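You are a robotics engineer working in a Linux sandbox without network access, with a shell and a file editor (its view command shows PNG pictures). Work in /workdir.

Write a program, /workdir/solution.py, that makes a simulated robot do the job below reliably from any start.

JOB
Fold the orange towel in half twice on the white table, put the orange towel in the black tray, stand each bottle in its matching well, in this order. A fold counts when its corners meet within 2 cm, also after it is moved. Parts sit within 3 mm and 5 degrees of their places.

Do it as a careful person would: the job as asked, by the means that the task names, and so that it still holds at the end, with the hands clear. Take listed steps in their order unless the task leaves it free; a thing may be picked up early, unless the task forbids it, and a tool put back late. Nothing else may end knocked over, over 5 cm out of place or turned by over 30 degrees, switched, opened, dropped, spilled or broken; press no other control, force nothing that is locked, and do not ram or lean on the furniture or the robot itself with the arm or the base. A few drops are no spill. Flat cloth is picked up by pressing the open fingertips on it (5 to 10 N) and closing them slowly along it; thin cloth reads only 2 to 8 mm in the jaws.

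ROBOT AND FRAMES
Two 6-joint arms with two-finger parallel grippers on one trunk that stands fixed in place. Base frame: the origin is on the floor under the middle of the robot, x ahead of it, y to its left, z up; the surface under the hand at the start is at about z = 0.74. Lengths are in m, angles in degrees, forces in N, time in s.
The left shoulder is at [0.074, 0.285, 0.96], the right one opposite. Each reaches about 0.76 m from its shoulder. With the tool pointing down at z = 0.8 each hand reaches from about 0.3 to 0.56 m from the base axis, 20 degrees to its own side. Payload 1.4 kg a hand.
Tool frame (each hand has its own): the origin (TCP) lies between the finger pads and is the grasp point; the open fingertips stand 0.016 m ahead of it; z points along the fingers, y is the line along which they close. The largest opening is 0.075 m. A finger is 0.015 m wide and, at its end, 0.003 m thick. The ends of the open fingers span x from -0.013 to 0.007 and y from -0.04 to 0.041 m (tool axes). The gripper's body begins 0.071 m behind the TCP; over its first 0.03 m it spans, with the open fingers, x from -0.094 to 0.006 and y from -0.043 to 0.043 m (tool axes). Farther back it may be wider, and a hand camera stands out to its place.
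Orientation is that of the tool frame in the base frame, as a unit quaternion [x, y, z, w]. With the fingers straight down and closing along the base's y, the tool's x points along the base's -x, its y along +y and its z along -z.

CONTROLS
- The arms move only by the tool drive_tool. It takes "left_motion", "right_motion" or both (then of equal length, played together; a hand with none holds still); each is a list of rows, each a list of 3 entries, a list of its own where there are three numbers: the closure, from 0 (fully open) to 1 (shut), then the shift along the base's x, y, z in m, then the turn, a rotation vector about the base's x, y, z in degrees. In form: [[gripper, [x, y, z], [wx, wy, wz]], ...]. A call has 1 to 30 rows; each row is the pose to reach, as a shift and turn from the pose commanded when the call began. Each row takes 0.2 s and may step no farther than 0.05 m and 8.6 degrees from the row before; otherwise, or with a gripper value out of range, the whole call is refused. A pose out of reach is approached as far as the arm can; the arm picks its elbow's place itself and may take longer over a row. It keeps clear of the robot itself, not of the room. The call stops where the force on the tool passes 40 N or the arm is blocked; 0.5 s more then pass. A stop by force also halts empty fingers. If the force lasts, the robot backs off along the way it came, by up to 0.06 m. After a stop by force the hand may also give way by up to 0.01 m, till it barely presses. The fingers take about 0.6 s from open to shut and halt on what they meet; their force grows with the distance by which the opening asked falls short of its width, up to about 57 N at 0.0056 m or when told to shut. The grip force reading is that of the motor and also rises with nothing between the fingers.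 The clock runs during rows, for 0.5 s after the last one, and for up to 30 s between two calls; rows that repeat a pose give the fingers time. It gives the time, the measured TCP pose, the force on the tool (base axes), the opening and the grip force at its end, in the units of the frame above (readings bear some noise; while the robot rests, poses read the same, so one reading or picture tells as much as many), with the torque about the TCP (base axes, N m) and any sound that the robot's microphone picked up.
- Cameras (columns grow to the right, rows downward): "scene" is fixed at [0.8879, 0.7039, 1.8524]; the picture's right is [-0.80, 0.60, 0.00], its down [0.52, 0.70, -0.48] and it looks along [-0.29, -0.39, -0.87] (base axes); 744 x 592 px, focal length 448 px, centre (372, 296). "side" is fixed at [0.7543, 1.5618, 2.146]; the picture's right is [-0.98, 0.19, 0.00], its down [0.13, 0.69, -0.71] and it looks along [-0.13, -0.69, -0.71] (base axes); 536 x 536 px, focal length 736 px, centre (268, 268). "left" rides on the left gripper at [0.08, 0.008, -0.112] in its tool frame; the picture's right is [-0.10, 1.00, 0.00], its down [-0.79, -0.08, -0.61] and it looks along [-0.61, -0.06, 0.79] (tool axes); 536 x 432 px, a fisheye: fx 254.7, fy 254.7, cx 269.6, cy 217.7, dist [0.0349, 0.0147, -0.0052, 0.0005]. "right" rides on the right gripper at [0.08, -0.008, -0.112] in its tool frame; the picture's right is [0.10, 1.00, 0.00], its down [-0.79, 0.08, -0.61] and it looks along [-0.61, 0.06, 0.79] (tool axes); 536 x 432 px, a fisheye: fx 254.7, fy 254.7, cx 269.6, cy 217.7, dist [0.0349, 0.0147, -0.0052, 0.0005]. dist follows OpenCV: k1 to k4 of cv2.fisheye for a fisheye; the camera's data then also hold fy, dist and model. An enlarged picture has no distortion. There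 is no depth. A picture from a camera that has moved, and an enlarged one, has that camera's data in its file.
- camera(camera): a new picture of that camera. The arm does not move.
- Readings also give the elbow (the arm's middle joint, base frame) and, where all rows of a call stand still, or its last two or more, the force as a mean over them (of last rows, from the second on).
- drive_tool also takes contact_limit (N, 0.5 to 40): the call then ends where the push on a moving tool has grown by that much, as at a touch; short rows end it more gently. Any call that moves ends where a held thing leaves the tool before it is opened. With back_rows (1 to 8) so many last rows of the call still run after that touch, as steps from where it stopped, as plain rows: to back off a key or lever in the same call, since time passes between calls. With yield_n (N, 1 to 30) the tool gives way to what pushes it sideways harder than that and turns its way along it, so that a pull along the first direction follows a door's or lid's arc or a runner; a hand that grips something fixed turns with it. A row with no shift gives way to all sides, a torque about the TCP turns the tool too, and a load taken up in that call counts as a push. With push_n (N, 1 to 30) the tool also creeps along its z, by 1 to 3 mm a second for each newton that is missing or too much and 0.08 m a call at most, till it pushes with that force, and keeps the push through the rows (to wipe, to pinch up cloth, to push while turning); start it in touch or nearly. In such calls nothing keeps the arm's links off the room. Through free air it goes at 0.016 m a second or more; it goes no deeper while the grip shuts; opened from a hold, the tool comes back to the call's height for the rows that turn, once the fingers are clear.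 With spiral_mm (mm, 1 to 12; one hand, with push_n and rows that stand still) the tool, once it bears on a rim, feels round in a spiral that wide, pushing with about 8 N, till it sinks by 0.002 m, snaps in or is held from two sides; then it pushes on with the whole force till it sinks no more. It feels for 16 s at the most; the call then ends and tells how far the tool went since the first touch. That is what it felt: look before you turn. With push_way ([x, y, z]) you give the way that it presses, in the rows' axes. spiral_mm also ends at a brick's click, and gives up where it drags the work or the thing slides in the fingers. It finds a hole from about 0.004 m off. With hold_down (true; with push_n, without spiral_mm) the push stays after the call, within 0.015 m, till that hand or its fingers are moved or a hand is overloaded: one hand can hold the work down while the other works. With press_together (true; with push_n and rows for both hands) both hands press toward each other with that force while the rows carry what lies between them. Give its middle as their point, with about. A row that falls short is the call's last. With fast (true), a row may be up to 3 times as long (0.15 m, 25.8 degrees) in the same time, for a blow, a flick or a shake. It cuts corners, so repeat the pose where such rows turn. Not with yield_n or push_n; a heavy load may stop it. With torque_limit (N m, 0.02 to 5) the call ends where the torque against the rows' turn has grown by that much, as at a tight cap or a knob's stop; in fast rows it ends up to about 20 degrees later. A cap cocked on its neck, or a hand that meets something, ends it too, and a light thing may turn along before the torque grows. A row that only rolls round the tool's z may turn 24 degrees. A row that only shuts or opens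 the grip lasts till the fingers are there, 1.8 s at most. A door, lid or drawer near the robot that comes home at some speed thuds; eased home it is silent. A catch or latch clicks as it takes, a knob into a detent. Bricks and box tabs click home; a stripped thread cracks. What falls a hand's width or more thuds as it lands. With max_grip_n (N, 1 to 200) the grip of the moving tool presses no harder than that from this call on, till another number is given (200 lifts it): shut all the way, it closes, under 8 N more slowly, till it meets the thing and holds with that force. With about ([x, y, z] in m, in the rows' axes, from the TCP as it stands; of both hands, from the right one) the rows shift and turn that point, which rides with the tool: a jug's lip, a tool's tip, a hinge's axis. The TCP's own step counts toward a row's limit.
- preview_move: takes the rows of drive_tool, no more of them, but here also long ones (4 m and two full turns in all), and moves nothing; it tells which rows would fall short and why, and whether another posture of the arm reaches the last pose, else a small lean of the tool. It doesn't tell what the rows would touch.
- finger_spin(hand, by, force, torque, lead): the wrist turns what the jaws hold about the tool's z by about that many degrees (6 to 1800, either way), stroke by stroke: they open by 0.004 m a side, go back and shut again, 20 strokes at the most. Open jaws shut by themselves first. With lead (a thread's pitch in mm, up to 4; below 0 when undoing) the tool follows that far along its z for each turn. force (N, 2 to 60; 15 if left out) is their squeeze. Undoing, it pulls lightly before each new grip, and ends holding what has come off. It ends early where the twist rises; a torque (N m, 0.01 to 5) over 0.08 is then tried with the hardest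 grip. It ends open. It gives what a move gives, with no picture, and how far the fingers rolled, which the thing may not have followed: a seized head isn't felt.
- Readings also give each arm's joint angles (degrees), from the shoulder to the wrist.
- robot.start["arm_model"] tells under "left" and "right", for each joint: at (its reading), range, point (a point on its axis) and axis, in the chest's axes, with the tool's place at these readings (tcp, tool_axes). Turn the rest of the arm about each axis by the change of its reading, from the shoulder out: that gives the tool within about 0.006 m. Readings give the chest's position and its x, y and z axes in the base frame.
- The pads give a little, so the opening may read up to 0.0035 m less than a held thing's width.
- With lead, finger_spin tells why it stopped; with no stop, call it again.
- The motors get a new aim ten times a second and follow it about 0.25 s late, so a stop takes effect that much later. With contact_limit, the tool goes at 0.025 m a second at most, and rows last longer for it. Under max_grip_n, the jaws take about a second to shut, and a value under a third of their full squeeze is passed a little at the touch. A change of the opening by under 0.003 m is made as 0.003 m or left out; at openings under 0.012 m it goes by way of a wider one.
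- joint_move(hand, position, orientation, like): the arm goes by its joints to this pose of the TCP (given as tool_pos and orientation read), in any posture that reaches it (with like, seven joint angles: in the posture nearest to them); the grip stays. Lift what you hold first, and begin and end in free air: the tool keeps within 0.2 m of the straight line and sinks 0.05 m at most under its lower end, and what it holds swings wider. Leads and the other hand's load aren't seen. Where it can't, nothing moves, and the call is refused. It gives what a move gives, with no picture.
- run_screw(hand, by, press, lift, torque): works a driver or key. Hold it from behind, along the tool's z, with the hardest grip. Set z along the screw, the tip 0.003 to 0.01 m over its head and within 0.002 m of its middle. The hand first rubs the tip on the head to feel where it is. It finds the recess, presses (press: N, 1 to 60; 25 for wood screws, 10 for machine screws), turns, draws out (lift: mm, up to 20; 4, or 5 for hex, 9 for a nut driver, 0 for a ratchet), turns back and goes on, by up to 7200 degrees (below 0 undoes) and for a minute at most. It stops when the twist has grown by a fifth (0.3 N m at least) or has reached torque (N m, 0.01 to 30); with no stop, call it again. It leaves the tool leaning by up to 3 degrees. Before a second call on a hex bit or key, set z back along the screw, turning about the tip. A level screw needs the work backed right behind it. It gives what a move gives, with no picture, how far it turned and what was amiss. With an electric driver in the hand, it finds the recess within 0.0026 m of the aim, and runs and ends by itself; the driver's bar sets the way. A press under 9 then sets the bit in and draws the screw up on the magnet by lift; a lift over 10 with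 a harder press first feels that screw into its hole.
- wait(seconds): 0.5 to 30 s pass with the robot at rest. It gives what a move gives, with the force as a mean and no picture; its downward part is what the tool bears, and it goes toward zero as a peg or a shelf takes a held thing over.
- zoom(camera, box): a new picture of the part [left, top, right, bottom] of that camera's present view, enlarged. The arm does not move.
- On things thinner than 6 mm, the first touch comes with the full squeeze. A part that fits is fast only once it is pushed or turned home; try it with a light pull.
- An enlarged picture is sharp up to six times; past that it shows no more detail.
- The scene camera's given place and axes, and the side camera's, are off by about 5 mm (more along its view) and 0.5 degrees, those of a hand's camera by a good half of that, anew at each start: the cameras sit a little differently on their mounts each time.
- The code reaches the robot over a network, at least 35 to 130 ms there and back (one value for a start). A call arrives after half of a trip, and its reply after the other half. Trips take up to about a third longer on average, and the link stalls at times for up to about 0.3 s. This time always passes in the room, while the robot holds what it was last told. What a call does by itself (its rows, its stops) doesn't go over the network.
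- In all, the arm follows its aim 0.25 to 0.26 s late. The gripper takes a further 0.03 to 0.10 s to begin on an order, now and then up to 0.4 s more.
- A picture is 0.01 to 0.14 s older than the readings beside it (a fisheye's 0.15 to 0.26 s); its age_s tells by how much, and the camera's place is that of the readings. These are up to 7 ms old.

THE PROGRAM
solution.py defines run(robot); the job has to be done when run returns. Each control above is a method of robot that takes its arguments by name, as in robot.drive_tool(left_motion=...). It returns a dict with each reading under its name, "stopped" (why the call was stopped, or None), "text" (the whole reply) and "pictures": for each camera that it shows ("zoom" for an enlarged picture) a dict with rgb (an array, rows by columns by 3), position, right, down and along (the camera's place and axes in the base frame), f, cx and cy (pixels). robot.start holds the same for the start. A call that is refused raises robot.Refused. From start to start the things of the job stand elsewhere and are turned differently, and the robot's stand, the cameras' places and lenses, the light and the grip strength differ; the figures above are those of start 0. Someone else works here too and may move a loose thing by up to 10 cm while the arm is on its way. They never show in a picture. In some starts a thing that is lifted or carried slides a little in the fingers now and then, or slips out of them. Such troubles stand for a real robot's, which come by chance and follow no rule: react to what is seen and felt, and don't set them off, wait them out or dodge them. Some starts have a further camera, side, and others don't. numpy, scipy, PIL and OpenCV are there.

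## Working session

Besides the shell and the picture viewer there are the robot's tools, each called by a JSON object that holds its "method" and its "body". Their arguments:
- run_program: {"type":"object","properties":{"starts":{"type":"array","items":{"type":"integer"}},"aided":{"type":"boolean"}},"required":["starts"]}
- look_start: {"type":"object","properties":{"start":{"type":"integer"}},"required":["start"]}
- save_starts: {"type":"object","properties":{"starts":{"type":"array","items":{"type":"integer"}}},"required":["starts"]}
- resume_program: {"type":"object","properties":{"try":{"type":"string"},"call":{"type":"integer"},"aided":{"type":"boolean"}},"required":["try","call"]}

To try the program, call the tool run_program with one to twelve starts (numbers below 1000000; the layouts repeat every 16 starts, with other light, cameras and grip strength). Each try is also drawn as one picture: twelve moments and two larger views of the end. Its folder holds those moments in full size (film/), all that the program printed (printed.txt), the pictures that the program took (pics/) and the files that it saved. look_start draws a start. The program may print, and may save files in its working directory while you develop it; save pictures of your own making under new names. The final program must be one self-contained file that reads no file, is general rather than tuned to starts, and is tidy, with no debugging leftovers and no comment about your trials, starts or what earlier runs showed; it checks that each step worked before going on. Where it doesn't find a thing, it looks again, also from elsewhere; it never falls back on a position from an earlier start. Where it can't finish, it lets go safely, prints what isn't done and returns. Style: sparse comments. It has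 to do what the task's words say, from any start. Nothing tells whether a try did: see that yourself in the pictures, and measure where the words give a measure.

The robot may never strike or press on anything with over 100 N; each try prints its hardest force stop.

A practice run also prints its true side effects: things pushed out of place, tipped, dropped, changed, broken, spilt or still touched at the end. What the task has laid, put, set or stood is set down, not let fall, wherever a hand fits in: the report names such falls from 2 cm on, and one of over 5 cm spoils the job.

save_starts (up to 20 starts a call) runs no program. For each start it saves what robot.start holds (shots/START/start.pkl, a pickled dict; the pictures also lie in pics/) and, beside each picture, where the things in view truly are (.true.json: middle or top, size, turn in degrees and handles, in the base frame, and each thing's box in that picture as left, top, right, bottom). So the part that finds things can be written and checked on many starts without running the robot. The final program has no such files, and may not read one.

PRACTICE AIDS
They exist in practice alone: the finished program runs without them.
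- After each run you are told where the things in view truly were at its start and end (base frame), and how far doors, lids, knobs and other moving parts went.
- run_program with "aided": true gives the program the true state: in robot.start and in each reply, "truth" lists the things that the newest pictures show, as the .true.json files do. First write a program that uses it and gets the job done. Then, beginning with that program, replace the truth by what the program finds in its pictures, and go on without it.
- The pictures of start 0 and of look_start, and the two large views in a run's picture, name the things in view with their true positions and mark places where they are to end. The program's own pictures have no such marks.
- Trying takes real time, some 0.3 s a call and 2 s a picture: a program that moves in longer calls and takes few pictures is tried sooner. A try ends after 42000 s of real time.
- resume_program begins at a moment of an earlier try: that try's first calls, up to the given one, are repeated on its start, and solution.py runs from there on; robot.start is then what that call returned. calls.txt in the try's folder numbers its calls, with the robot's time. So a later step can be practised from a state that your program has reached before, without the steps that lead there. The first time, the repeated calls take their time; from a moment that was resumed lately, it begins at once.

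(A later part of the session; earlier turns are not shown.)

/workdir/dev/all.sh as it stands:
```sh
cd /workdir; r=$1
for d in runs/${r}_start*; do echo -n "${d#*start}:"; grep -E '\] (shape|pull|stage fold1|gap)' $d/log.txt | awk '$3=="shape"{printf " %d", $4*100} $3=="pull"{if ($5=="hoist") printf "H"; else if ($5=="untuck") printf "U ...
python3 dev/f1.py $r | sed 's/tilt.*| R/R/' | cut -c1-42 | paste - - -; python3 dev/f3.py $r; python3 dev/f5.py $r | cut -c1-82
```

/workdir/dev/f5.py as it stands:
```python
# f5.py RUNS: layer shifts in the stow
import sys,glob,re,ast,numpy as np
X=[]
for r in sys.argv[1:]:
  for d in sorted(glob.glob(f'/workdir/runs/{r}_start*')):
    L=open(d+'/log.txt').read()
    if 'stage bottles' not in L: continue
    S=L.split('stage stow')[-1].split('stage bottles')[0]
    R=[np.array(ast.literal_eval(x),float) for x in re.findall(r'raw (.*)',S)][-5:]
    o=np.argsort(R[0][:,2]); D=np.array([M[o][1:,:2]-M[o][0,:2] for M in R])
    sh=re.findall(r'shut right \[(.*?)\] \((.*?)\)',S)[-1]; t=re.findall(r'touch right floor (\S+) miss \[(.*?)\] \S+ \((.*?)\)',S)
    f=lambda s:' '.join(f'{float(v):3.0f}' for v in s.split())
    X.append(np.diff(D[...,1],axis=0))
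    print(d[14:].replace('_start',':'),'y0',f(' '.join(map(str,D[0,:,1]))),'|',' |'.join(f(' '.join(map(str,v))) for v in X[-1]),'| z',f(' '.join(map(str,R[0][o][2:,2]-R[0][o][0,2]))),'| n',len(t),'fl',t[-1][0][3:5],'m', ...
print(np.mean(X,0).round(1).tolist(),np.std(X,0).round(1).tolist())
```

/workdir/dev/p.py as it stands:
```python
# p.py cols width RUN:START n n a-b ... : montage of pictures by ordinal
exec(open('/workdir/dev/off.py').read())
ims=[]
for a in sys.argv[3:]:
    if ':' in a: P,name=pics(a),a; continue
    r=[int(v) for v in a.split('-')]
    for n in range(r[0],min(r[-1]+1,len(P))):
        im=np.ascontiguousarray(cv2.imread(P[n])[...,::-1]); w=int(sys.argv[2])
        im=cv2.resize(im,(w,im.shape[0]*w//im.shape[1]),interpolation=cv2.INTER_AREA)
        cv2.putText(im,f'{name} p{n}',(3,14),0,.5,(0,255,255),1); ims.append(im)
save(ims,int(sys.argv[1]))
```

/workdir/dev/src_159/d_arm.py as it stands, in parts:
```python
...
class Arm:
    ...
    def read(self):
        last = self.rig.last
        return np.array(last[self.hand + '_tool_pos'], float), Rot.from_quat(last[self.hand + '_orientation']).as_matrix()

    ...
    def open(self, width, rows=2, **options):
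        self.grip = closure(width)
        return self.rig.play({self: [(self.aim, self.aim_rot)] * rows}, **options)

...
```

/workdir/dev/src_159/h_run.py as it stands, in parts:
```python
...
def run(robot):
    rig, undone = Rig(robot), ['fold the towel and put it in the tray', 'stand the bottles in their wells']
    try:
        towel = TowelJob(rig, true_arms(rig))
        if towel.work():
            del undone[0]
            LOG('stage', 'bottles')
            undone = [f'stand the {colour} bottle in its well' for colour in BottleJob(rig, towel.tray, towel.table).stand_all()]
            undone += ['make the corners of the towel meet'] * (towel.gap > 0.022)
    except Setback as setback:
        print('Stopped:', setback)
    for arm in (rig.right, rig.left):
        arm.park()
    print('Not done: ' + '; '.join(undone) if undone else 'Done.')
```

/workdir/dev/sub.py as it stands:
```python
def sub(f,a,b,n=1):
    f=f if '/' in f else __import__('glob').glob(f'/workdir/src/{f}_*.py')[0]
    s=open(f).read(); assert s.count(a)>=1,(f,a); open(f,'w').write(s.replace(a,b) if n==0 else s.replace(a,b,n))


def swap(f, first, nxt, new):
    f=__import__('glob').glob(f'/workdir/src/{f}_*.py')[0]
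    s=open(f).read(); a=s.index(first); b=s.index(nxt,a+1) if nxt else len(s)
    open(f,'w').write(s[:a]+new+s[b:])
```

{"method": "run_program", "body": {"starts": [224,225,226,227,230,231,232,233,234,236,238,239], "aided": true}}

```text
start 224: the program ran to its end; ended at 674 s after 455 calls; force stops 0; side effects: none; picture: runs/159_start224/film.png
truly, at the start (base frame, m): orange towel middle [0.423, 0.229, 0.76], its own corners [[0.398, 0.278, 0.743], [0.293, 0.218, 0.743], [0.557, 0.095, 0.746], [0.434, 0.325, 0.747]], 35% lying open; white table top [0.55, 0.065, 0.74], turned -90.0 degrees; black tray top [0.37, -0.158, 0.744], turned -90.0 degrees; glaze bottle middle [0.266, -0.332, 0.795], turned 4.0 degrees; polish bottle middle [0.383, -0.345, 0.795], turned -53.0 degrees; sealant bottle middle [0.661, -0.224, 0.79], turned -32.0 degrees; compound bottle middle [0.274, -0.435, 0.79], turned 103.0 degrees; wax bottle middle [0.682, -0.352, 0.785], turned -171.0 degrees; black tray middle [0.37, -0.125, 0.755], turned -90.0 degrees
truly, at the end (base frame, m): orange towel middle [0.373, -0.149, 0.756], its own corners [[0.291, -0.072, 0.766], [0.295, -0.055, 0.759], [0.297, -0.059, 0.751], [0.294, -0.063, 0.747]], 26% lying open; white table top [0.55, 0.065, 0.74], turned -90.0 degrees; black tray top [0.37, -0.158, 0.744], turned -90.0 degrees; glaze bottle middle [0.478, -0.005, 0.799], turned -26.0 degrees; polish bottle middle [0.424, -0.006, 0.799], turned -2.0 degrees; sealant bottle middle [0.371, -0.006, 0.794], turned -1.0 degrees; compound bottle middle [0.315, -0.005, 0.794], turned 145.0 degrees; wax bottle middle [0.263, -0.005, 0.789], turned -101.0 degrees; black tray middle [0.37, -0.125, 0.755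], turned -90.0 degrees

start 225: the program ran to its end; ended at 897 s after 623 calls; force stops 0; side effects: none; picture: runs/159_start225/film.png
truly, at the start (base frame, m): orange towel middle [0.506, 0.284, 0.761], its own corners [[0.497, 0.341, 0.743], [0.38, 0.297, 0.743], [0.609, 0.182, 0.745], [0.541, 0.387, 0.744]], 31% lying open; white table top [0.6, 0.065, 0.74], turned -90.0 degrees; black tray top [0.42, -0.158, 0.744], turned -90.0 degrees; glaze bottle middle [0.331, -0.355, 0.795], turned 174.0 degrees; polish bottle middle [0.449, -0.423, 0.795], turned 26.0 degrees; sealant bottle middle [0.375, -0.418, 0.79], turned -113.0 degrees; compound bottle middle [0.449, -0.331, 0.79], turned 153.0 degrees; wax bottle middle [0.698, -0.322, 0.785], turned 121.0 degrees; black tray middle [0.42, -0.125, 0.755], turned -90.0 degrees
truly, at the end (base frame, m): orange towel middle [0.43, -0.153, 0.756], its own corners [[0.358, -0.066, 0.767], [0.364, -0.051, 0.761], [0.366, -0.05, 0.753], [0.362, -0.05, 0.747]], 26% lying open; white table top [0.6, 0.065, 0.74], turned -90.0 degrees; black tray top [0.42, -0.158, 0.744], turned -90.0 degrees; glaze bottle middle [0.528, -0.006, 0.799], turned -126.0 degrees; polish bottle middle [0.474, -0.007, 0.799], turned 46.0 degrees; sealant bottle middle [0.419, -0.006, 0.794], turned -113.0 degrees; compound bottle middle [0.366, -0.007, 0.794], turned 173.0 degrees; wax bottle middle [0.312, -0.006, 0.789], turned 121.0 degrees; black tray middle [0.42, -0.125, 0.755], turned -90.0 degrees

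start 226: the program ran to its end; ended at 768 s after 529 calls; force stops 0; side effects: none; picture: runs/159_start226/film.png
truly, at the start (base frame, m): orange towel middle [0.401, 0.299, 0.761], its own corners [[0.381, 0.376, 0.743], [0.305, 0.28, 0.743], [0.555, 0.202, 0.746], [0.42, 0.399, 0.753]], 31% lying open; white table top [0.5, 0.165, 0.74], turned -90.0 degrees; black tray top [0.32, -0.058, 0.744], turned -90.0 degrees; glaze bottle middle [0.23, -0.24, 0.795], turned -153.0 degrees; polish bottle middle [0.319, -0.304, 0.795], turned 35.0 degrees; sealant bottle middle [0.592, -0.2, 0.79], turned -62.0 degrees; compound bottle middle [0.459, -0.337, 0.79], turned 74.0 degrees; wax bottle middle [0.611, -0.043, 0.785], turned -3.0 degrees; black tray middle [0.32, -0.025, 0.755], turned -90.0 degrees
truly, at the end (base frame, m): orange towel middle [0.323, -0.048, 0.757], its own corners [[0.233, 0.049, 0.753], [0.234, 0.033, 0.751], [0.238, 0.021, 0.747], [0.258, 0.04, 0.762]], 27% lying open; white table top [0.5, 0.165, 0.74], turned -90.0 degrees; black tray top [0.32, -0.058, 0.744], turned -90.0 degrees; glaze bottle middle [0.429, 0.093, 0.799], turned -10.0 degrees; polish bottle middle [0.375, 0.093, 0.799], turned 45.0 degrees; sealant bottle middle [0.321, 0.094, 0.794], turned -44.0 degrees; compound bottle middle [0.267, 0.094, 0.794], turned 125.0 degrees; wax bottle middle [0.214, 0.094, 0.789], turned 127.0 degrees; black tray middle [0.32, -0.025, 0.755], turned -90.0 degrees
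truly, parts that move: brown kit box lid flap turns from 90 (shut) to 0 (open) degrees: 0 at the start, 0 to 0 on the way, 0 at the end

start 227: the program ran to its end; ended at 689 s after 475 calls; force stops 0; side effects: none; picture: runs/159_start227/film.png
truly, at the start (base frame, m): orange towel middle [0.486, 0.254, 0.76], its own corners [[0.396, 0.308, 0.743], [0.38, 0.19, 0.743], [0.67, 0.215, 0.745], [0.472, 0.356, 0.745]], 33% lying open; white table top [0.6, 0.065, 0.74], turned -90.0 degrees; black tray top [0.42, -0.158, 0.744], turned -90.0 degrees; glaze bottle middle [0.506, -0.456, 0.795], turned -60.0 degrees; polish bottle middle [0.4, -0.482, 0.795], turned 138.0 degrees; sealant bottle middle [0.682, -0.286, 0.79], turned 160.0 degrees; compound bottle middle [0.368, -0.352, 0.79], turned 158.0 degrees; wax bottle middle [0.59, -0.333, 0.785], turned 37.0 degrees; black tray middle [0.42, -0.125, 0.755], turned -90.0 degrees
truly, at the end (base frame, m): orange towel middle [0.425, -0.144, 0.756], its own corners [[0.345, -0.058, 0.762], [0.339, -0.053, 0.754], [0.338, -0.052, 0.747], [0.342, -0.08, 0.772]], 26% lying open; white table top [0.6, 0.065, 0.74], turned -90.0 degrees; black tray top [0.42, -0.158, 0.744], turned -90.0 degrees; glaze bottle middle [0.529, -0.006, 0.799], turned -10.0 degrees; polish bottle middle [0.474, -0.006, 0.799], turned 166.0 degrees; sealant bottle middle [0.421, -0.005, 0.794], turned 178.0 degrees; compound bottle middle [0.366, -0.006, 0.794], turned 167.0 degrees; wax bottle middle [0.313, -0.005, 0.789], turned 77.0 degrees; black tray middle [0.42, -0.125, 0.755], turned -90.0 degrees
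truly, parts that move: brown kit box lid flap turns from 90 (shut) to 0 (open) degrees: 0 at the start, 0 to 0 on the way, 0 at the end

start 230: the program ran to its end; ended at 614 s after 423 calls; force stops 0; side effects: none; picture: runs/159_start230/film.png
truly, at the start (base frame, m): orange towel middle [0.469, 0.289, 0.76], its own corners [[0.447, 0.352, 0.743], [0.341, 0.279, 0.743], [0.599, 0.153, 0.746], [0.488, 0.399, 0.746]], 35% lying open; white table top [0.6, 0.065, 0.74], turned -90.0 degrees; black tray top [0.42, -0.158, 0.744], turned -90.0 degrees; glaze bottle middle [0.252, -0.382, 0.795], turned -143.0 degrees; polish bottle middle [0.35, -0.342, 0.795], turned -166.0 degrees; sealant bottle middle [0.665, -0.273, 0.79], turned 138.0 degrees; compound bottle middle [0.419, -0.407, 0.79], turned -111.0 degrees; wax bottle middle [0.562, -0.37, 0.785], turned 127.0 degrees; black tray middle [0.42, -0.125, 0.755], turned -90.0 degrees
truly, at the end (base frame, m): orange towel middle [0.418, -0.145, 0.756], its own corners [[0.334, -0.056, 0.758], [0.331, -0.058, 0.752], [0.333, -0.066, 0.747], [0.336, -0.068, 0.768]], 25% lying open; white table top [0.6, 0.065, 0.74], turned -90.0 degrees; black tray top [0.42, -0.158, 0.744], turned -90.0 degrees; glaze bottle middle [0.529, -0.005, 0.799], turned -13.0 degrees; polish bottle middle [0.474, -0.006, 0.799], turned -166.0 degrees; sealant bottle middle [0.42, -0.005, 0.794], turned 148.0 degrees; compound bottle middle [0.366, -0.006, 0.794], turned -91.0 degrees; wax bottle middle [0.313, -0.005, 0.789], turned 177.0 degrees; black tray middle [0.42, -0.125, 0.755], turned -90.0 degrees

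start 231: the program ran to its end; ended at 617 s after 436 calls; force stops 0; side effects: none; picture: runs/159_start231/film.png
truly, at the start (base frame, m): orange towel middle [0.398, 0.407, 0.759], its own corners [[0.324, 0.462, 0.743], [0.294, 0.348, 0.743], [0.573, 0.357, 0.745], [0.408, 0.523, 0.743]], 31% lying open; white table top [0.55, 0.115, 0.74], turned -90.0 degrees; black tray top [0.37, -0.108, 0.744], turned -90.0 degrees; glaze bottle middle [0.327, -0.305, 0.795], turned 20.0 degrees; polish bottle middle [0.395, -0.37, 0.795], turned 10.0 degrees; sealant bottle middle [0.257, -0.414, 0.79], turned 83.0 degrees; compound bottle middle [0.481, -0.403, 0.79], turned 16.0 degrees; wax bottle middle [0.638, -0.307, 0.785], turned 86.0 degrees; black tray middle [0.37, -0.075, 0.755], turned -90.0 degrees; timing belt middle [0.43, -0.735, 0.751], turned 0.0 degrees; brown kit box lid flap middle [0.385, -0.841, 0.741], turned to 0.0 degrees (shut 90.0, open 0.0); brown kit box left lid wing middle [0.274, -0.943, 0.741], turned to 0.0 degrees (shut 90.0, open 0.0); brown kit box lid middle [0.385, -0.947, 0.741], turned to 0.0 degrees (shut 90.0, open 0.0)
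truly, at the end (base frame, m): orange towel middle [0.386, -0.103, 0.757], its own corners [[0.319, -0.007, 0.76], [0.322, -0.004, 0.755], [0.313, -0.003, 0.751], [0.317, -0.013, 0.768]], 25% lying open; white table top [0.55, 0.115, 0.74], turned -90.0 degrees; black tray top [0.37, -0.108, 0.744], turned -90.0 degrees; glaze bottle middle [0.477, 0.044, 0.799], turned 29.0 degrees; polish bottle middle [0.424, 0.043, 0.799], turned 20.0 degrees; sealant bottle middle [0.37, 0.044, 0.794], turned 166.0 degrees; compound bottle middle [0.316, 0.044, 0.794], turned 47.0 degrees; wax bottle middle [0.263, 0.045, 0.789], turned 166.0 degrees; black tray middle [0.37, -0.075, 0.755], turned -90.0 degrees
truly, parts that move: brown kit box lid flap turns from 90 (shut) to 0 (open) degrees: 0 at the start, 0 to 0 on the way, 0 at the end; brown kit box left lid wing turns from 90 (shut) to 0 (open) degrees: 0 at the start, 0 to 0 on the way, 0 at the end; brown kit box lid turns from 90 (shut) to 0 (open) degrees: 0 at the start, 0 to 0 on the way, 0 at the end

start 232: the program ran to its end; ended at 1061 s after 704 calls; force stops 0; side effects: none; picture: runs/159_start232/film.png
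truly, at the start (base frame, m): orange towel middle [0.514, 0.331, 0.757], its own corners [[0.42, 0.381, 0.743], [0.425, 0.267, 0.743], [0.696, 0.282, 0.746], [0.507, 0.446, 0.744]], 37% lying open; white table top [0.6, 0.165, 0.74], turned -90.0 degrees; black tray top [0.42, -0.058, 0.744], turned -90.0 degrees; glaze bottle middle [0.317, -0.303, 0.795], turned -42.0 degrees; polish bottle middle [0.559, -0.305, 0.795], turned 73.0 degrees; sealant bottle middle [0.497, -0.231, 0.79], turned 166.0 degrees; compound bottle middle [0.666, -0.306, 0.79], turned -68.0 degrees; wax bottle middle [0.35, -0.231, 0.785], turned 157.0 degrees; black tray middle [0.42, -0.025, 0.755], turned -90.0 degrees; timing belt middle [0.48, -0.685, 0.751], turned 0.0 degrees; brown kit box lid flap middle [0.435, -0.791, 0.741], turned to 0.0 degrees (shut 90.0, open 0.0)
truly, at the end (base frame, m): orange towel middle [0.421, -0.06, 0.757], its own corners [[0.357, 0.043, 0.76], [0.352, 0.037, 0.755], [0.348, 0.032, 0.75], [0.354, 0.032, 0.769]], 25% lying open; white table top [0.6, 0.165, 0.74], turned -90.0 degrees; black tray top [0.42, -0.058, 0.744], turned -90.0 degrees; glaze bottle middle [0.529, 0.095, 0.799], turned -61.0 degrees; polish bottle middle [0.475, 0.095, 0.799], turned 83.0 degrees; sealant bottle middle [0.421, 0.095, 0.794], turned 157.0 degrees; compound bottle middle [0.366, 0.096, 0.794], turned -54.0 degrees; wax bottle middle [0.312, 0.094, 0.789], turned 147.0 degrees; black tray middle [0.42, -0.025, 0.755], turned -90.0 degrees
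truly, parts that move: brown kit box lid flap turns from 90 (shut) to 0 (open) degrees: 0 at the start, 0 to 0 on the way, 0 at the end

start 233: the program ran to its end; ended at 1291 s after 876 calls; force stops 0; side effects: none; picture: runs/159_start233/film.png
truly, at the start (base frame, m): orange towel middle [0.547, 0.208, 0.759], its own corners [[0.536, 0.275, 0.744], [0.444, 0.196, 0.743], [0.683, 0.078, 0.745], [0.569, 0.313, 0.745]], 33% lying open; white table top [0.65, 0.015, 0.74], turned -90.0 degrees; black tray top [0.47, -0.208, 0.744], turned -90.0 degrees; glaze bottle middle [0.366, -0.401, 0.795], turned -32.0 degrees; polish bottle middle [0.578, -0.475, 0.795], turned -21.0 degrees; sealant bottle middle [0.5, -0.46, 0.79], turned -180.0 degrees; compound bottle middle [0.461, -0.383, 0.79], turned -35.0 degrees; wax bottle middle [0.689, -0.463, 0.785], turned 178.0 degrees; black tray middle [0.47, -0.175, 0.755], turned -90.0 degrees
truly, at the end (base frame, m): orange towel middle [0.467, -0.213, 0.757], its own corners [[0.387, -0.121, 0.753], [0.384, -0.125, 0.747], [0.391, -0.131, 0.773], [0.387, -0.123, 0.759]], 25% lying open; white table top [0.65, 0.015, 0.74], turned -90.0 degrees; black tray top [0.47, -0.208, 0.744], turned -90.0 degrees; glaze bottle middle [0.579, -0.056, 0.799], turned 18.0 degrees; polish bottle middle [0.524, -0.057, 0.799], turned 20.0 degrees; sealant bottle middle [0.47, -0.057, 0.794], turned -159.0 degrees; compound bottle middle [0.415, -0.055, 0.794], turned -25.0 degrees; wax bottle middle [0.363, -0.056, 0.789], turned -165.0 degrees; black tray middle [0.47, -0.175, 0.755], turned -90.0 degrees

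start 234: the program ran to its end; ended at 662 s after 458 calls; force stops 0; side effects: none; picture: runs/159_start234/film.png
truly, at the start (base frame, m): orange towel middle [0.391, 0.441, 0.758], its own corners [[0.297, 0.494, 0.743], [0.282, 0.376, 0.743], [0.572, 0.387, 0.745], [0.384, 0.566, 0.743]], 36% lying open; white table top [0.5, 0.165, 0.74], turned -90.0 degrees; black tray top [0.32, -0.058, 0.744], turned -90.0 degrees; glaze bottle middle [0.537, -0.105, 0.795], turned 32.0 degrees; polish bottle middle [0.228, -0.286, 0.795], turned -157.0 degrees; sealant bottle middle [0.314, -0.278, 0.79], turned -179.0 degrees; compound bottle middle [0.374, -0.335, 0.79], turned 69.0 degrees; wax bottle middle [0.691, -0.154, 0.785], turned -141.0 degrees; black tray middle [0.32, -0.025, 0.755], turned -90.0 degrees; timing belt middle [0.38, -0.685, 0.751], turned 0.0 degrees; brown kit box lid flap middle [0.335, -0.791, 0.741], turned to 0.0 degrees (shut 90.0, open 0.0)
truly, at the end (base frame, m): orange towel middle [0.322, -0.059, 0.757], its own corners [[0.26, 0.04, 0.758], [0.25, 0.035, 0.753], [0.252, 0.035, 0.747], [0.247, 0.032, 0.769]], 26% lying open; white table top [0.5, 0.165, 0.74], turned -90.0 degrees; black tray top [0.32, -0.058, 0.744], turned -90.0 degrees; glaze bottle middle [0.429, 0.094, 0.799], turned 61.0 degrees; polish bottle middle [0.375, 0.096, 0.799], turned -7.0 degrees; sealant bottle middle [0.319, 0.095, 0.794], turned -180.0 degrees; compound bottle middle [0.265, 0.095, 0.794], turned 58.0 degrees; wax bottle middle [0.212, 0.094, 0.789], turned 9.0 degrees; black tray middle [0.32, -0.025, 0.755], turned -90.0 degrees
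truly, parts that move: brown kit box lid flap turns from 90 (shut) to 0 (open) degrees: 0 at the start, 0 to 0 on the way, 0 at the end

start 236: the program ran to its end; ended at 640 s after 453 calls; force stops 0; side effects: none; picture: runs/159_start236/film.png
truly, at the start (base frame, m): orange towel middle [0.568, 0.34, 0.758], its own corners [[0.517, 0.393, 0.743], [0.452, 0.284, 0.743], [0.734, 0.286, 0.746], [0.581, 0.444, 0.743]], 36% lying open; white table top [0.65, 0.115, 0.74], turned -90.0 degrees; black tray top [0.47, -0.108, 0.744], turned -90.0 degrees; glaze bottle middle [0.397, -0.325, 0.795], turned 175.0 degrees; polish bottle middle [0.549, -0.28, 0.795], turned -102.0 degrees; sealant bottle middle [0.729, -0.203, 0.79], turned 67.0 degrees; compound bottle middle [0.321, -0.295, 0.79], turned -160.0 degrees; wax bottle middle [0.527, -0.355, 0.785], turned 179.0 degrees; black tray middle [0.47, -0.075, 0.755], turned -90.0 degrees; timing belt middle [0.53, -0.735, 0.751], turned 0.0 degrees
truly, at the end (base frame, m): orange towel middle [0.47, -0.111, 0.757], its own corners [[0.405, -0.007, 0.756], [0.404, -0.013, 0.751], [0.398, -0.019, 0.747], [0.4, -0.016, 0.766]], 26% lying open; white table top [0.65, 0.115, 0.74], turned -90.0 degrees; black tray top [0.47, -0.108, 0.744], turned -90.0 degrees; glaze bottle middle [0.579, 0.045, 0.799], turned 162.0 degrees; polish bottle middle [0.525, 0.044, 0.799], turned -92.0 degrees; sealant bottle middle [0.471, 0.045, 0.794], turned 52.0 degrees; compound bottle middle [0.415, 0.044, 0.794], turned -145.0 degrees; wax bottle middle [0.362, 0.044, 0.789], turned 179.0 degrees; black tray middle [0.47, -0.075, 0.755], turned -90.0 degrees

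start 238: the program ran to its end; ended at 702 s after 476 calls; force stops 0; side effects: none; picture: runs/159_start238/film.png
truly, at the start (base frame, m): orange towel middle [0.505, 0.301, 0.761], its own corners [[0.462, 0.36, 0.743], [0.394, 0.252, 0.743], [0.676, 0.253, 0.745], [0.519, 0.42, 0.744]], 30% lying open; white table top [0.65, 0.115, 0.74], turned -90.0 degrees; black tray top [0.47, -0.108, 0.744], turned -90.0 degrees; glaze bottle middle [0.437, -0.388, 0.795], turned -154.0 degrees; polish bottle middle [0.514, -0.387, 0.795], turned -126.0 degrees; sealant bottle middle [0.534, -0.306, 0.79], turned -42.0 degrees; compound bottle middle [0.339, -0.334, 0.79], turned 60.0 degrees; wax bottle middle [0.788, -0.207, 0.785], turned 98.0 degrees; black tray middle [0.47, -0.075, 0.755], turned -90.0 degrees; timing belt middle [0.53, -0.735, 0.751], turned 0.0 degrees
truly, at the end (base frame, m): orange towel middle [0.467, -0.109, 0.757], its own corners [[0.399, -0.013, 0.758], [0.386, -0.025, 0.753], [0.385, -0.024, 0.748], [0.378, -0.03, 0.769]], 27% lying open; white table top [0.65, 0.115, 0.74], turned -90.0 degrees; black tray top [0.47, -0.108, 0.744], turned -90.0 degrees; glaze bottle middle [0.579, 0.044, 0.799], turned -121.0 degrees; polish bottle middle [0.525, 0.045, 0.799], turned -107.0 degrees; sealant bottle middle [0.47, 0.044, 0.794], turned -41.0 degrees; compound bottle middle [0.417, 0.045, 0.794], turned 81.0 degrees; wax bottle middle [0.363, 0.046, 0.789], turned 98.0 degrees; black tray middle [0.47, -0.075, 0.755], turned -90.0 degrees

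start 239: the program ran to its end; ended at 811 s after 570 calls; force stops 0; side effects: none; picture: runs/159_start239/film.png
truly, at the start (base frame, m): orange towel middle [0.442, 0.337, 0.759], its own corners [[0.431, 0.39, 0.743], [0.325, 0.319, 0.743], [0.594, 0.226, 0.747], [0.461, 0.445, 0.745]], 34% lying open; white table top [0.55, 0.115, 0.74], turned -90.0 degrees; black tray top [0.37, -0.108, 0.744], turned -90.0 degrees; glaze bottle middle [0.284, -0.402, 0.795], turned 40.0 degrees; polish bottle middle [0.578, -0.117, 0.795], turned 149.0 degrees; sealant bottle middle [0.736, -0.26, 0.79], turned 174.0 degrees; compound bottle middle [0.405, -0.394, 0.79], turned 57.0 degrees; wax bottle middle [0.394, -0.316, 0.785], turned 118.0 degrees; black tray middle [0.37, -0.075, 0.755], turned -90.0 degrees
truly, at the end (base frame, m): orange towel middle [0.374, -0.106, 0.756], its own corners [[0.303, -0.007, 0.759], [0.303, -0.009, 0.753], [0.298, -0.009, 0.748], [0.301, -0.02, 0.768]], 25% lying open; white table top [0.55, 0.115, 0.74], turned -90.0 degrees; black tray top [0.37, -0.109, 0.744], turned -90.0 degrees; glaze bottle middle [0.478, 0.045, 0.799], turned -42.0 degrees; polish bottle middle [0.423, 0.045, 0.799], turned 135.0 degrees; sealant bottle middle [0.371, 0.044, 0.794], turned 170.0 degrees; compound bottle middle [0.316, 0.043, 0.794], turned 87.0 degrees; wax bottle middle [0.263, 0.044, 0.789], turned -172.0 degrees; black tray middle [0.37, -0.076, 0.755], turned -90.0 degrees
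truly, parts that move: brown kit box lid flap turns from 90 (shut) to 0 (open) degrees: 0 at the start, 0 to 0 on the way, 0 at the end
```

```bash
cd /workdir; bash dev/all.sh 159
```

```text
224: 32 66 68 79 83 91 FOLD [ 0.   0.   0.5 10. ] 49 48 [14.   1.5] 26 25
     [455 p110] crash Traceback (most recent call last):
     TypeError: can't multiply sequence by non-int of type 'numpy.bool'
225: 31 60 66 70 85 85 88U 75 81 88 96 FOLD [0. 0. 0. 6.] 51 49 [10.5  0. ] 27 26
     [416 p99] setback the green bottle is not between the fingers
     [433 p104] setback the green bottle is not between the fingers
     [447 p108] setback the green bottle is not between the fingers
     [623 p147] crash Traceback (most recent call last):
     TypeError: can't multiply sequence by non-int of type 'numpy.bool'
226: 29 58 85 93 90 94U 80 84 97 FOLD [ 0.   0.   0.  16.5] 51 51 [ 3.5 15. ] 26 26 27
     [529 p124] crash Traceback (most recent call last):
     TypeError: can't multiply sequence by non-int of type 'numpy.bool'
227: 31 60 76 83 95 FOLD [ 1.5  0.   2.  13. ] 51 48 [31.5  0. ] [32.5  0. ] [30.5  0. ] 25 25
     [305 p78] setback the white bottle is not where it was
     [475 p117] crash Traceback (most recent call last):
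     TypeError: can't multiply sequence by non-int of type 'numpy.bool'
230: 33 75 89 93 FOLD [1. 0. 0. 9.] 51 48 [8.  4.5] 26 25
     [423 p108] crash Traceback (most recent call last):
     TypeError: can't multiply sequence by non-int of type 'numpy.bool'
231: 30 31 52 72 94 FOLD [11.   0.   0.5 12. ] 49 49 [11.5  1.5] 25 26
     [46 p14] setback the towel is not where it was
     [436 p108] crash Traceback (most recent call last):
     TypeError: can't multiply sequence by non-int of type 'numpy.bool'
232: 37 59 74 81 78 88U 69 67 67 72 93 94 94 91 90 93 93 FOLD [ 0.5  0.   0.  11. ] 51 49 [17.   5.5] 26 26
     [631 p139] setback the yellow bottle is not where it was
     [704 p156] crash Traceback (most recent call last):
     TypeError: can't multiply sequence by non-int of type 'numpy.bool'
233: 32 64 75 88 92 90 87U 56 56 55 57 59 53 60 55 58 81 81 93 92 89 90 94 94 92 92 FOLD [ 0.5  0.   0.5 12. ] 51 48 [9.5 7. ] 25 26
     [876 p183] crash Traceback (most recent call last):
     TypeError: can't multiply sequence by non-int of type 'numpy.bool'
234: 35 36 36 54 50 93 92 FOLD [0.5 0.  0.5 5. ] 50 49 [15.  0.] 27 27 27
     [46 p14] setback the towel is not where it was
     [59 p17] setback the towel is not where it was
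     [458 p111] crash Traceback (most recent call last):
     TypeError: can't multiply sequence by non-int of type 'numpy.bool'
236: 35 81 91 94 FOLD [ 1.5  0.   0.  13.5] 49 48 [7.5 0. ] 26 25
     [453 p112] crash Traceback (most recent call last):
     TypeError: can't multiply sequence by non-int of type 'numpy.bool'
238: 30 56 67 81 88 FOLD [ 1.   0.  10.   9.5] 49 48 [21.  0.] [22.5  0. ] [22.5  0. ] 27 27
     [476 p114] crash Traceback (most recent call last):
     TypeError: can't multiply sequence by non-int of type 'numpy.bool'
239: 31 75 90 95 FOLD [7. 0. 0. 9.] 50 48 [9.5 2. ] 26 25 25
     [570 p140] crash Traceback (most recent call last):
     TypeError: can't multiply sequence by non-int of type 'numpy.bool'
159:224 R   -1  -11   3  L    5  -13  12 z	159:225 R   -3   -6   7  L   -2   -9  13 z	159:226 R    2  -11  11  L   24  -20   4 z
159:227 R   -1   -3  15  L   -3  -15  10 z	159:230 R   -1   -7  10  L    3  -12  12 z	159:231 R   -8   -3   6  L    1  -13   7 z
159:232 R   -2   -9   9  L    4  -10  11 z	159:233 R    1  -10  10  L    3  -17  12 z	159:234 R    2   -5  11  L   -2   -7  11 z
159:236 R   -1   -7   9  L   -2  -16  13 z	159:238 R    1   -6  12  L  -10  -11   9 z	159:239 R   -6   -5  10  L    3  -11  10 z
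159:239   9 |   7, -5   8, -5  -0, -6 | 185 195 0.94 ; 184 188 0.95 ; 184 187 0.95 | end 13
159:231  11 |   6, -7   2, -4  -5, -4 | 187 188 0.94 ; 186 189 0.94 | end 11
159:236  12 |   8, -1  11, -4   5,  5 | 186 189 0.94 ; 185 189 0.93 | end 14
159:233  14 |  11,  0   7, -1   4,-11 | 186 187 0.94 ; 186 189 0.95 | end 11
159:230  14 |   8,  1   7, -4  -2, -9 | 184 193 0.94 ; 185 189 0.93 | end 12
159:224  14 |   9, -5  14, -3  -1, -3 | 183 198 0.94 ; 183 191 0.94 | end 18
159:232  15 |   9, -2  13, -4  -1, -7 | 192 194 0.92 ; 187 195 0.92 | end 14
159:225  16 |   6, -3   2,  1  -9,  1 | 187 193 0.96 ; 186 188 0.95 | end 18
159:234  17 |   6,  3  11, -3  -1,  9 | 192 196 0.93 ; 190 194 0.94 ; 189 193 0.95 | end 15
159:238  27 |   5,  4  17,-11   3, 12 | 191 196 0.93 ; 193 197 0.92 | end 27
159:226  33 |  11,  4  28,  4  26,-20 | 188 194 0.93 ; 190 196 0.92 ; 189 198 0.92 | end 28
159:227  36 |   2,  1  -3,  1 -34,  3 | 184 187 0.95 ; 187 190 0.92 | end 28
mean [ 7.7 -1.1 10.9 -3.   1.6 -3. ] sd [2.1 3.5 6.9 3.7 8.5 8.9]
159:224 y0   9  12  -2 |   0   0  -2 | -1   1   3 | -3  -4  -8 | -1   0   0 | z  1
159:225 y0   5   1 -12 |   0  -1  -3 | -1   1   2 | -5  -2  -3 |  1   0   0 | z  1
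159:226 y0 -27 -17  -2 |  -1   0  -4 |  2   2  -3 | -1   0   1 | -1  -1  -1 | z   
159:227 y0   1  -4 -36 |   1  -1   0 | -1  -2  11 | -3   1  -4 |  1   0   1 | z  1
159:230 y0   9   7  -4 |  -1   0  -1 |  0   2   2 |  0   1   0 |  0   0   1 | z  1
159:231 y0   7   2  -7 |   0   1  -2 | -4  -2   1 | -4  -4  -2 |  0  -1   0 | z  1
159:232 y0   7  12  -3 |   0   0  -1 |  0  -2   3 | -1   2   1 | -1  -1   0 | z  1
159:233 y0  11   7   5 |   0  -1  -4 | -5  -3   3 | -1  -1 -10 | -1   0   0 | z  1
159:234 y0   4   9  -5 |   0   0  -3 |  1  -1   5 | -4  -2   3 | -1  -1  -3 | z  1
159:236 y0   8  10   1 |   0   0  -3 | -1   1   5 | -1   1  -1 |  0   0   1 | z  1
159:238 y0   4  18   0 |   0  -1  -2 | -2  -5   3 | -2   0  -7 | -1  -1   0 | z  1
159:239 y0   7   7  -3 |   0   0  -4 | -3  -2   0 | -4  -3  -4 |  0   0   0 | z  1
[[-0.1, -0.2, -2.4], [-1.2, -0.8, 2.9], [-2.4, -0.9, -2.8], [-0.3, -0.4, -0.1]] [[
```

```bash
cd /workdir && python3 - <<'EOF'
exec(open('dev/sub.py').read())
sub('h',"            undone += ['make the corners of the towel meet'] * (towel.gap > 0.022)\n","            if towel.gap > 0.02:\n                undone.append('make the corners of the towel meet')\n")
EOF
for s in 226 238; do echo == $s; awk '/stage fold1/{f=1} f{print} /stage fold_along|do not meet/{exit}' runs/159_start$s/log.txt | grep -v 'raw\|hover' | cut -c1-140; done; for s in 227 238; do echo == $s; awk '/stage take2/{f=1} f{print} /stage stow|do not meet/{exit}' runs/159_start$s/log.txt | grep -v 'snap\|hover' | cut -c1-140; done
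```

```text
== 226
[184 p36] stage fold1
[193 p38] touch right floor 0.7549 miss [ 4.  -3.7] False (2.7000 0.7000 8.7000)
[198 p39] touch right floor 0.7554 miss [ 3.4 -2.6] False (1.5000 0.5000 6.2000)
[203 p40] touch right floor 0.7554 miss [1.3 2.7] False (-0.9000 -1.2000 4.8000)
[205 p40] shut right [8.2 7.8 4.8] (-1.8000 -2.6000 3.6000)
[206 p40] held right 0.0109
[214 p42] touch left floor 0.7405 miss [-1.8 -0. ] False (-1.6000 0.3000 6.5000)
[216 p42] call left  [ 0.4 -3.2 14.4] 1.1000 stopped in row 5 (left hand): the held thing left the tool; the commanded pose is now the measu
[217 p42] shut left [ 1.7 -1.6  4. ] (0.5000 0.7000 0.8000)
[218 p42] held left 0.0047
[218 p42] insets (0.0253 0.0229) 0.3379 97.2698 (27.7030 -0.4545)
[219 p43] snap (672 186 749) (-309 -33 14) (623 541 743) (-301 -48 25)
[222 p44] snap (433 175 750) (-185 5 183) (440 531 743) (-174 -6 201)
[225 p45] lower right [0.42   0.1826] (([0.4319 0.1852] 0.7834))
[227 p46] lower left [0.42   0.5396] (([0.4221 0.5354] 1.0000))
[227 p46] edge 0.3504 91.5997
[231 p47] lower right [-2.  10.9] [  4.9 -12.1  -2. ]
[233 p48] lower left [-0.4  4.6] [-0.9  9.3  0.3]
[234 p48] tips (([-45.3   9.1  16.6] 0.0059 -16 28) ([-54.9 -31.2  16. ] 0.0047 -24 0))
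[235 p49] snap (435 176 750) (-49 -10 6) (443 529 743) (-57 -12 22)
[238 p50] snap (436 171 748) (1 -11 10) (449 527 743) (22 -23 4)
[247 p52] gap [ 0.   0.   0.  16.5] ((460 178 748) (2 -11 11) (446 529 743) (24 -20 4))
[247 p52] stage fold_along
== 238
[114 p24] stage fold1
[123 p26] touch right floor 0.7468 miss [ 2.5 -7.7] False (-2.9000 -4.9000 5.4000)
[128 p27] touch right floor 0.7468 miss [ 1.3793 -1.0897] False (-1.8000 -0.7000 3.1000)
[130 p27] shut right [6.8 9.5 4.8] (-1.8000 -2.1000 3.9000)
[131 p27] held right 0.0046
[139 p29] touch left floor 0.7389 miss [0.8633 0.2644] False (-1.4000 -1.9000 6.7000)
[141 p29] shut left [14.3  1.   2.3] (0.0000 -0.2000 8.6000)
[142 p29] held left 0.0043
[142 p29] insets (0.0262 0.0225) 0.3497 97.7878 (28.4052 -1.2391)
[143 p30] snap (691 179 748) (-293 -55 26) (652 531 745) (-303 -71 19)
[146 p31] snap (490 120 748) (-168 19 209) (525 470 745) (-194 9 193)
[149 p32] lower right [0.5036 0.1322] (([0.5036 0.127 ] 1.0000))
[151 p33] lower left [0.5036 0.4892] (([0.5253 0.4779] 1.0000))
[151 p33] edge 0.3516 86.4492
[155 p34] lower right None [ 1.6 -4.6 -5.1]
[157 p35] lower left [1.3143 1.3035] [ 1.8  2.3 -0.4]
[158 p35] tips (([-48.7  15.   14. ] 0.0043 -14 28) ([-54.3 -27.6  14.8] 0.0040 -11 -1))
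[159 p36] snap (490 120 746) (-47 -9 12) (520 473 745) (-50 -9 16)
[162 p37] snap (487 115 744) (0 -6 14) (518 472 745) (-13 -12 15)
[171 p39] gap [ 1.   0.  10.   9.5] ((493 118 744) (1 -6 12) (520 471 745) (-10 -11 9))
[171 p39] stage fold_along
== 227
[185 p44] stage take2
[194 p46] touch right floor 0.7498 miss [-0.2 -2. ] False (-3.7000 -5.0000 12.1000)
[195 p46] shut right [10.2 15.3 12.3] (-0.9000 -0.7000 5.4000)
[196 p46] held right 0.0035
[204 p48] touch left floor 0.7400 miss [-0.5  4.6] False (-1.9000 1.4000 9.0000)
[209 p49] touch left floor 0.7402 miss [-0.9474  0.6619] False (-1.5000 1.2000 7.1000)
[210 p49] shut left [ 7.2 -2.   5. ] (-2.1000 0.6000 5.3000)
[211 p49] held left 0.0122
[211 p49] insets (0.0258 0.0289) 0.1748 88.3501 (27.6794 28.4709)
   raw [[384, 240, 780], [714, 257, 757], [713, 257, 743], [385, 237, 775]]
   raw [[257, 250, 943], [463, 234, 757], [461, 235, 743], [257, 247, 938]]
[218 p52] lower right [0.4204 0.0904] (([0.4514 0.0715] 1.0000))
[220 p53] lower left [0.4204 0.2636] (([0.4545 0.2385] 0.0000) ([0.4329 0.2568] 0.0000))
[220 p53] edge 0.1747 91.2764
[224 p54] lower right [ 5.7 -4.4] [-1.  -4.7 -2.3]
[226 p55] lower left [-0.3  5.7] [-0.089   0.0008 -1.2927]
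[227 p55] tips (([-11.5  28.   30.1] 0.0035 -14 28) ([-37.8 -25.7  19.3] 0.0127 -24 28))
   raw [[425, 237, 775], [461, 241, 755], [459, 241, 743], [424, 237, 768]]
   raw [[455, 242, 760], [460, 242, 749], [458, 241, 743], [422, 240, 768]]
   raw [[454, 243, 758], [459, 243, 749], [457, 242, 743], [422, 241, 768]]
[238 p58] gap [31.5  0. ] (ALL 37 (457 242 743) ((2 1 6) (-3 1 15) (-35 -1 25)))
   raw [[454, 243, 758], [459, 243, 749], [457, 242, 743], [422, 241, 768]]
[245 p59] gap [32.5  0. ] (ALL 37 (457 242 743) ((2 1 6) (-3 1 15) (-35 -1 25)))
   raw [[454, 243, 758], [459, 243, 749], [457, 242, 743], [423, 241, 768]]
[252 p60] gap [30.5  0. ] (ALL 36 (457 242 743) ((2 1 6) (-3 1 15) (-34 -1 25)))
[252 p60] stage stow
== 238
[189 p45] stage take2
[198 p47] touch right floor 0.7472 miss [ 1.2 -3.7] False (-2.6000 -3.4000 6.9000)
[203 p48] touch right floor 0.7476 miss [-0.0395 -0.7018] False (-1.5000 -2.2000 4.9000)
[204 p48] shut right [10.9 12.4 11.9] (-0.7000 -2.0000 4.5000)
[205 p48] held right 0.0033
[213 p50] touch left floor 0.7402 miss [-0.6  4.7] False (-3.1000 1.4000 11.3000)
[218 p51] touch left floor 0.7400 miss [0.5943 0.4542] False (-1.9000 1.3000 8.3000)
[219 p51] shut left [ 7.  -0.4  5. ] (-2.4000 -0.4000 6.3000)
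[220 p51] held left 0.0059
[220 p51] insets (0.0244 0.0281) 0.1758 88.0185 (27.5164 27.7266)
   raw [[373, 288, 793], [700, 319, 756], [695, 317, 744], [365, 299, 761]]
   raw [[307, 282, 955], [494, 294, 755], [489, 291, 744], [297, 296, 925]]
[227 p54] lower right [0.4836 0.1338] (([0.515 0.119] 1.0000))
[229 p55] lower left [0.4836 0.3092] (([0.5074 0.2921] 0.4145))
[229 p55] edge 0.1733 92.4859
[233 p56] lower right [4.6 9.4] [ 4.5 -1.9 -2.8]
[235 p57] lower left [-4.3  7.4] [-4.5  4.   0. ]
[236 p57] tips (([-9.1 28.  36.3] 0.0033 -3 28) ([-39.6 -21.9  21.4] 0.0059 -14 28))
   raw [[465, 279, 788], [491, 299, 752], [487, 295, 745], [445, 295, 766]]
   raw [[501, 296, 754], [484, 306, 749], [481, 300, 743], [477, 311, 769]]
   raw [[501, 299, 753], [484, 308, 749], [481, 303, 743], [479, 315, 761]]
[247 p60] gap [21.  0.] (ALL 27 (481 303 743) ((3 5 6) (20 -4 10) (-2 12 18)))
   raw [[501, 299, 753], [484, 308, 749], [481, 303, 743], [479, 315, 761]]
[254 p61] gap [22.5  0. ] (ALL 27 (481 303 743) ((3 5 6) (20 -4 10) (-2 12 18)))
   raw [[501, 299, 753], [484, 308, 749], [481, 303, 743], [479, 315, 761]]
[261 p62] gap [22.5  0. ] (ALL 27 (481 303 743) ((3 5 6) (20 -4 10) (-2 12 18)))
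[261 p62] stage stow
```

```bash
cd /workdir && python3 dev/p.py 4 440 159:227 49 55-60 159:238 39 51 57 59 60
```

```text
(no output)
```

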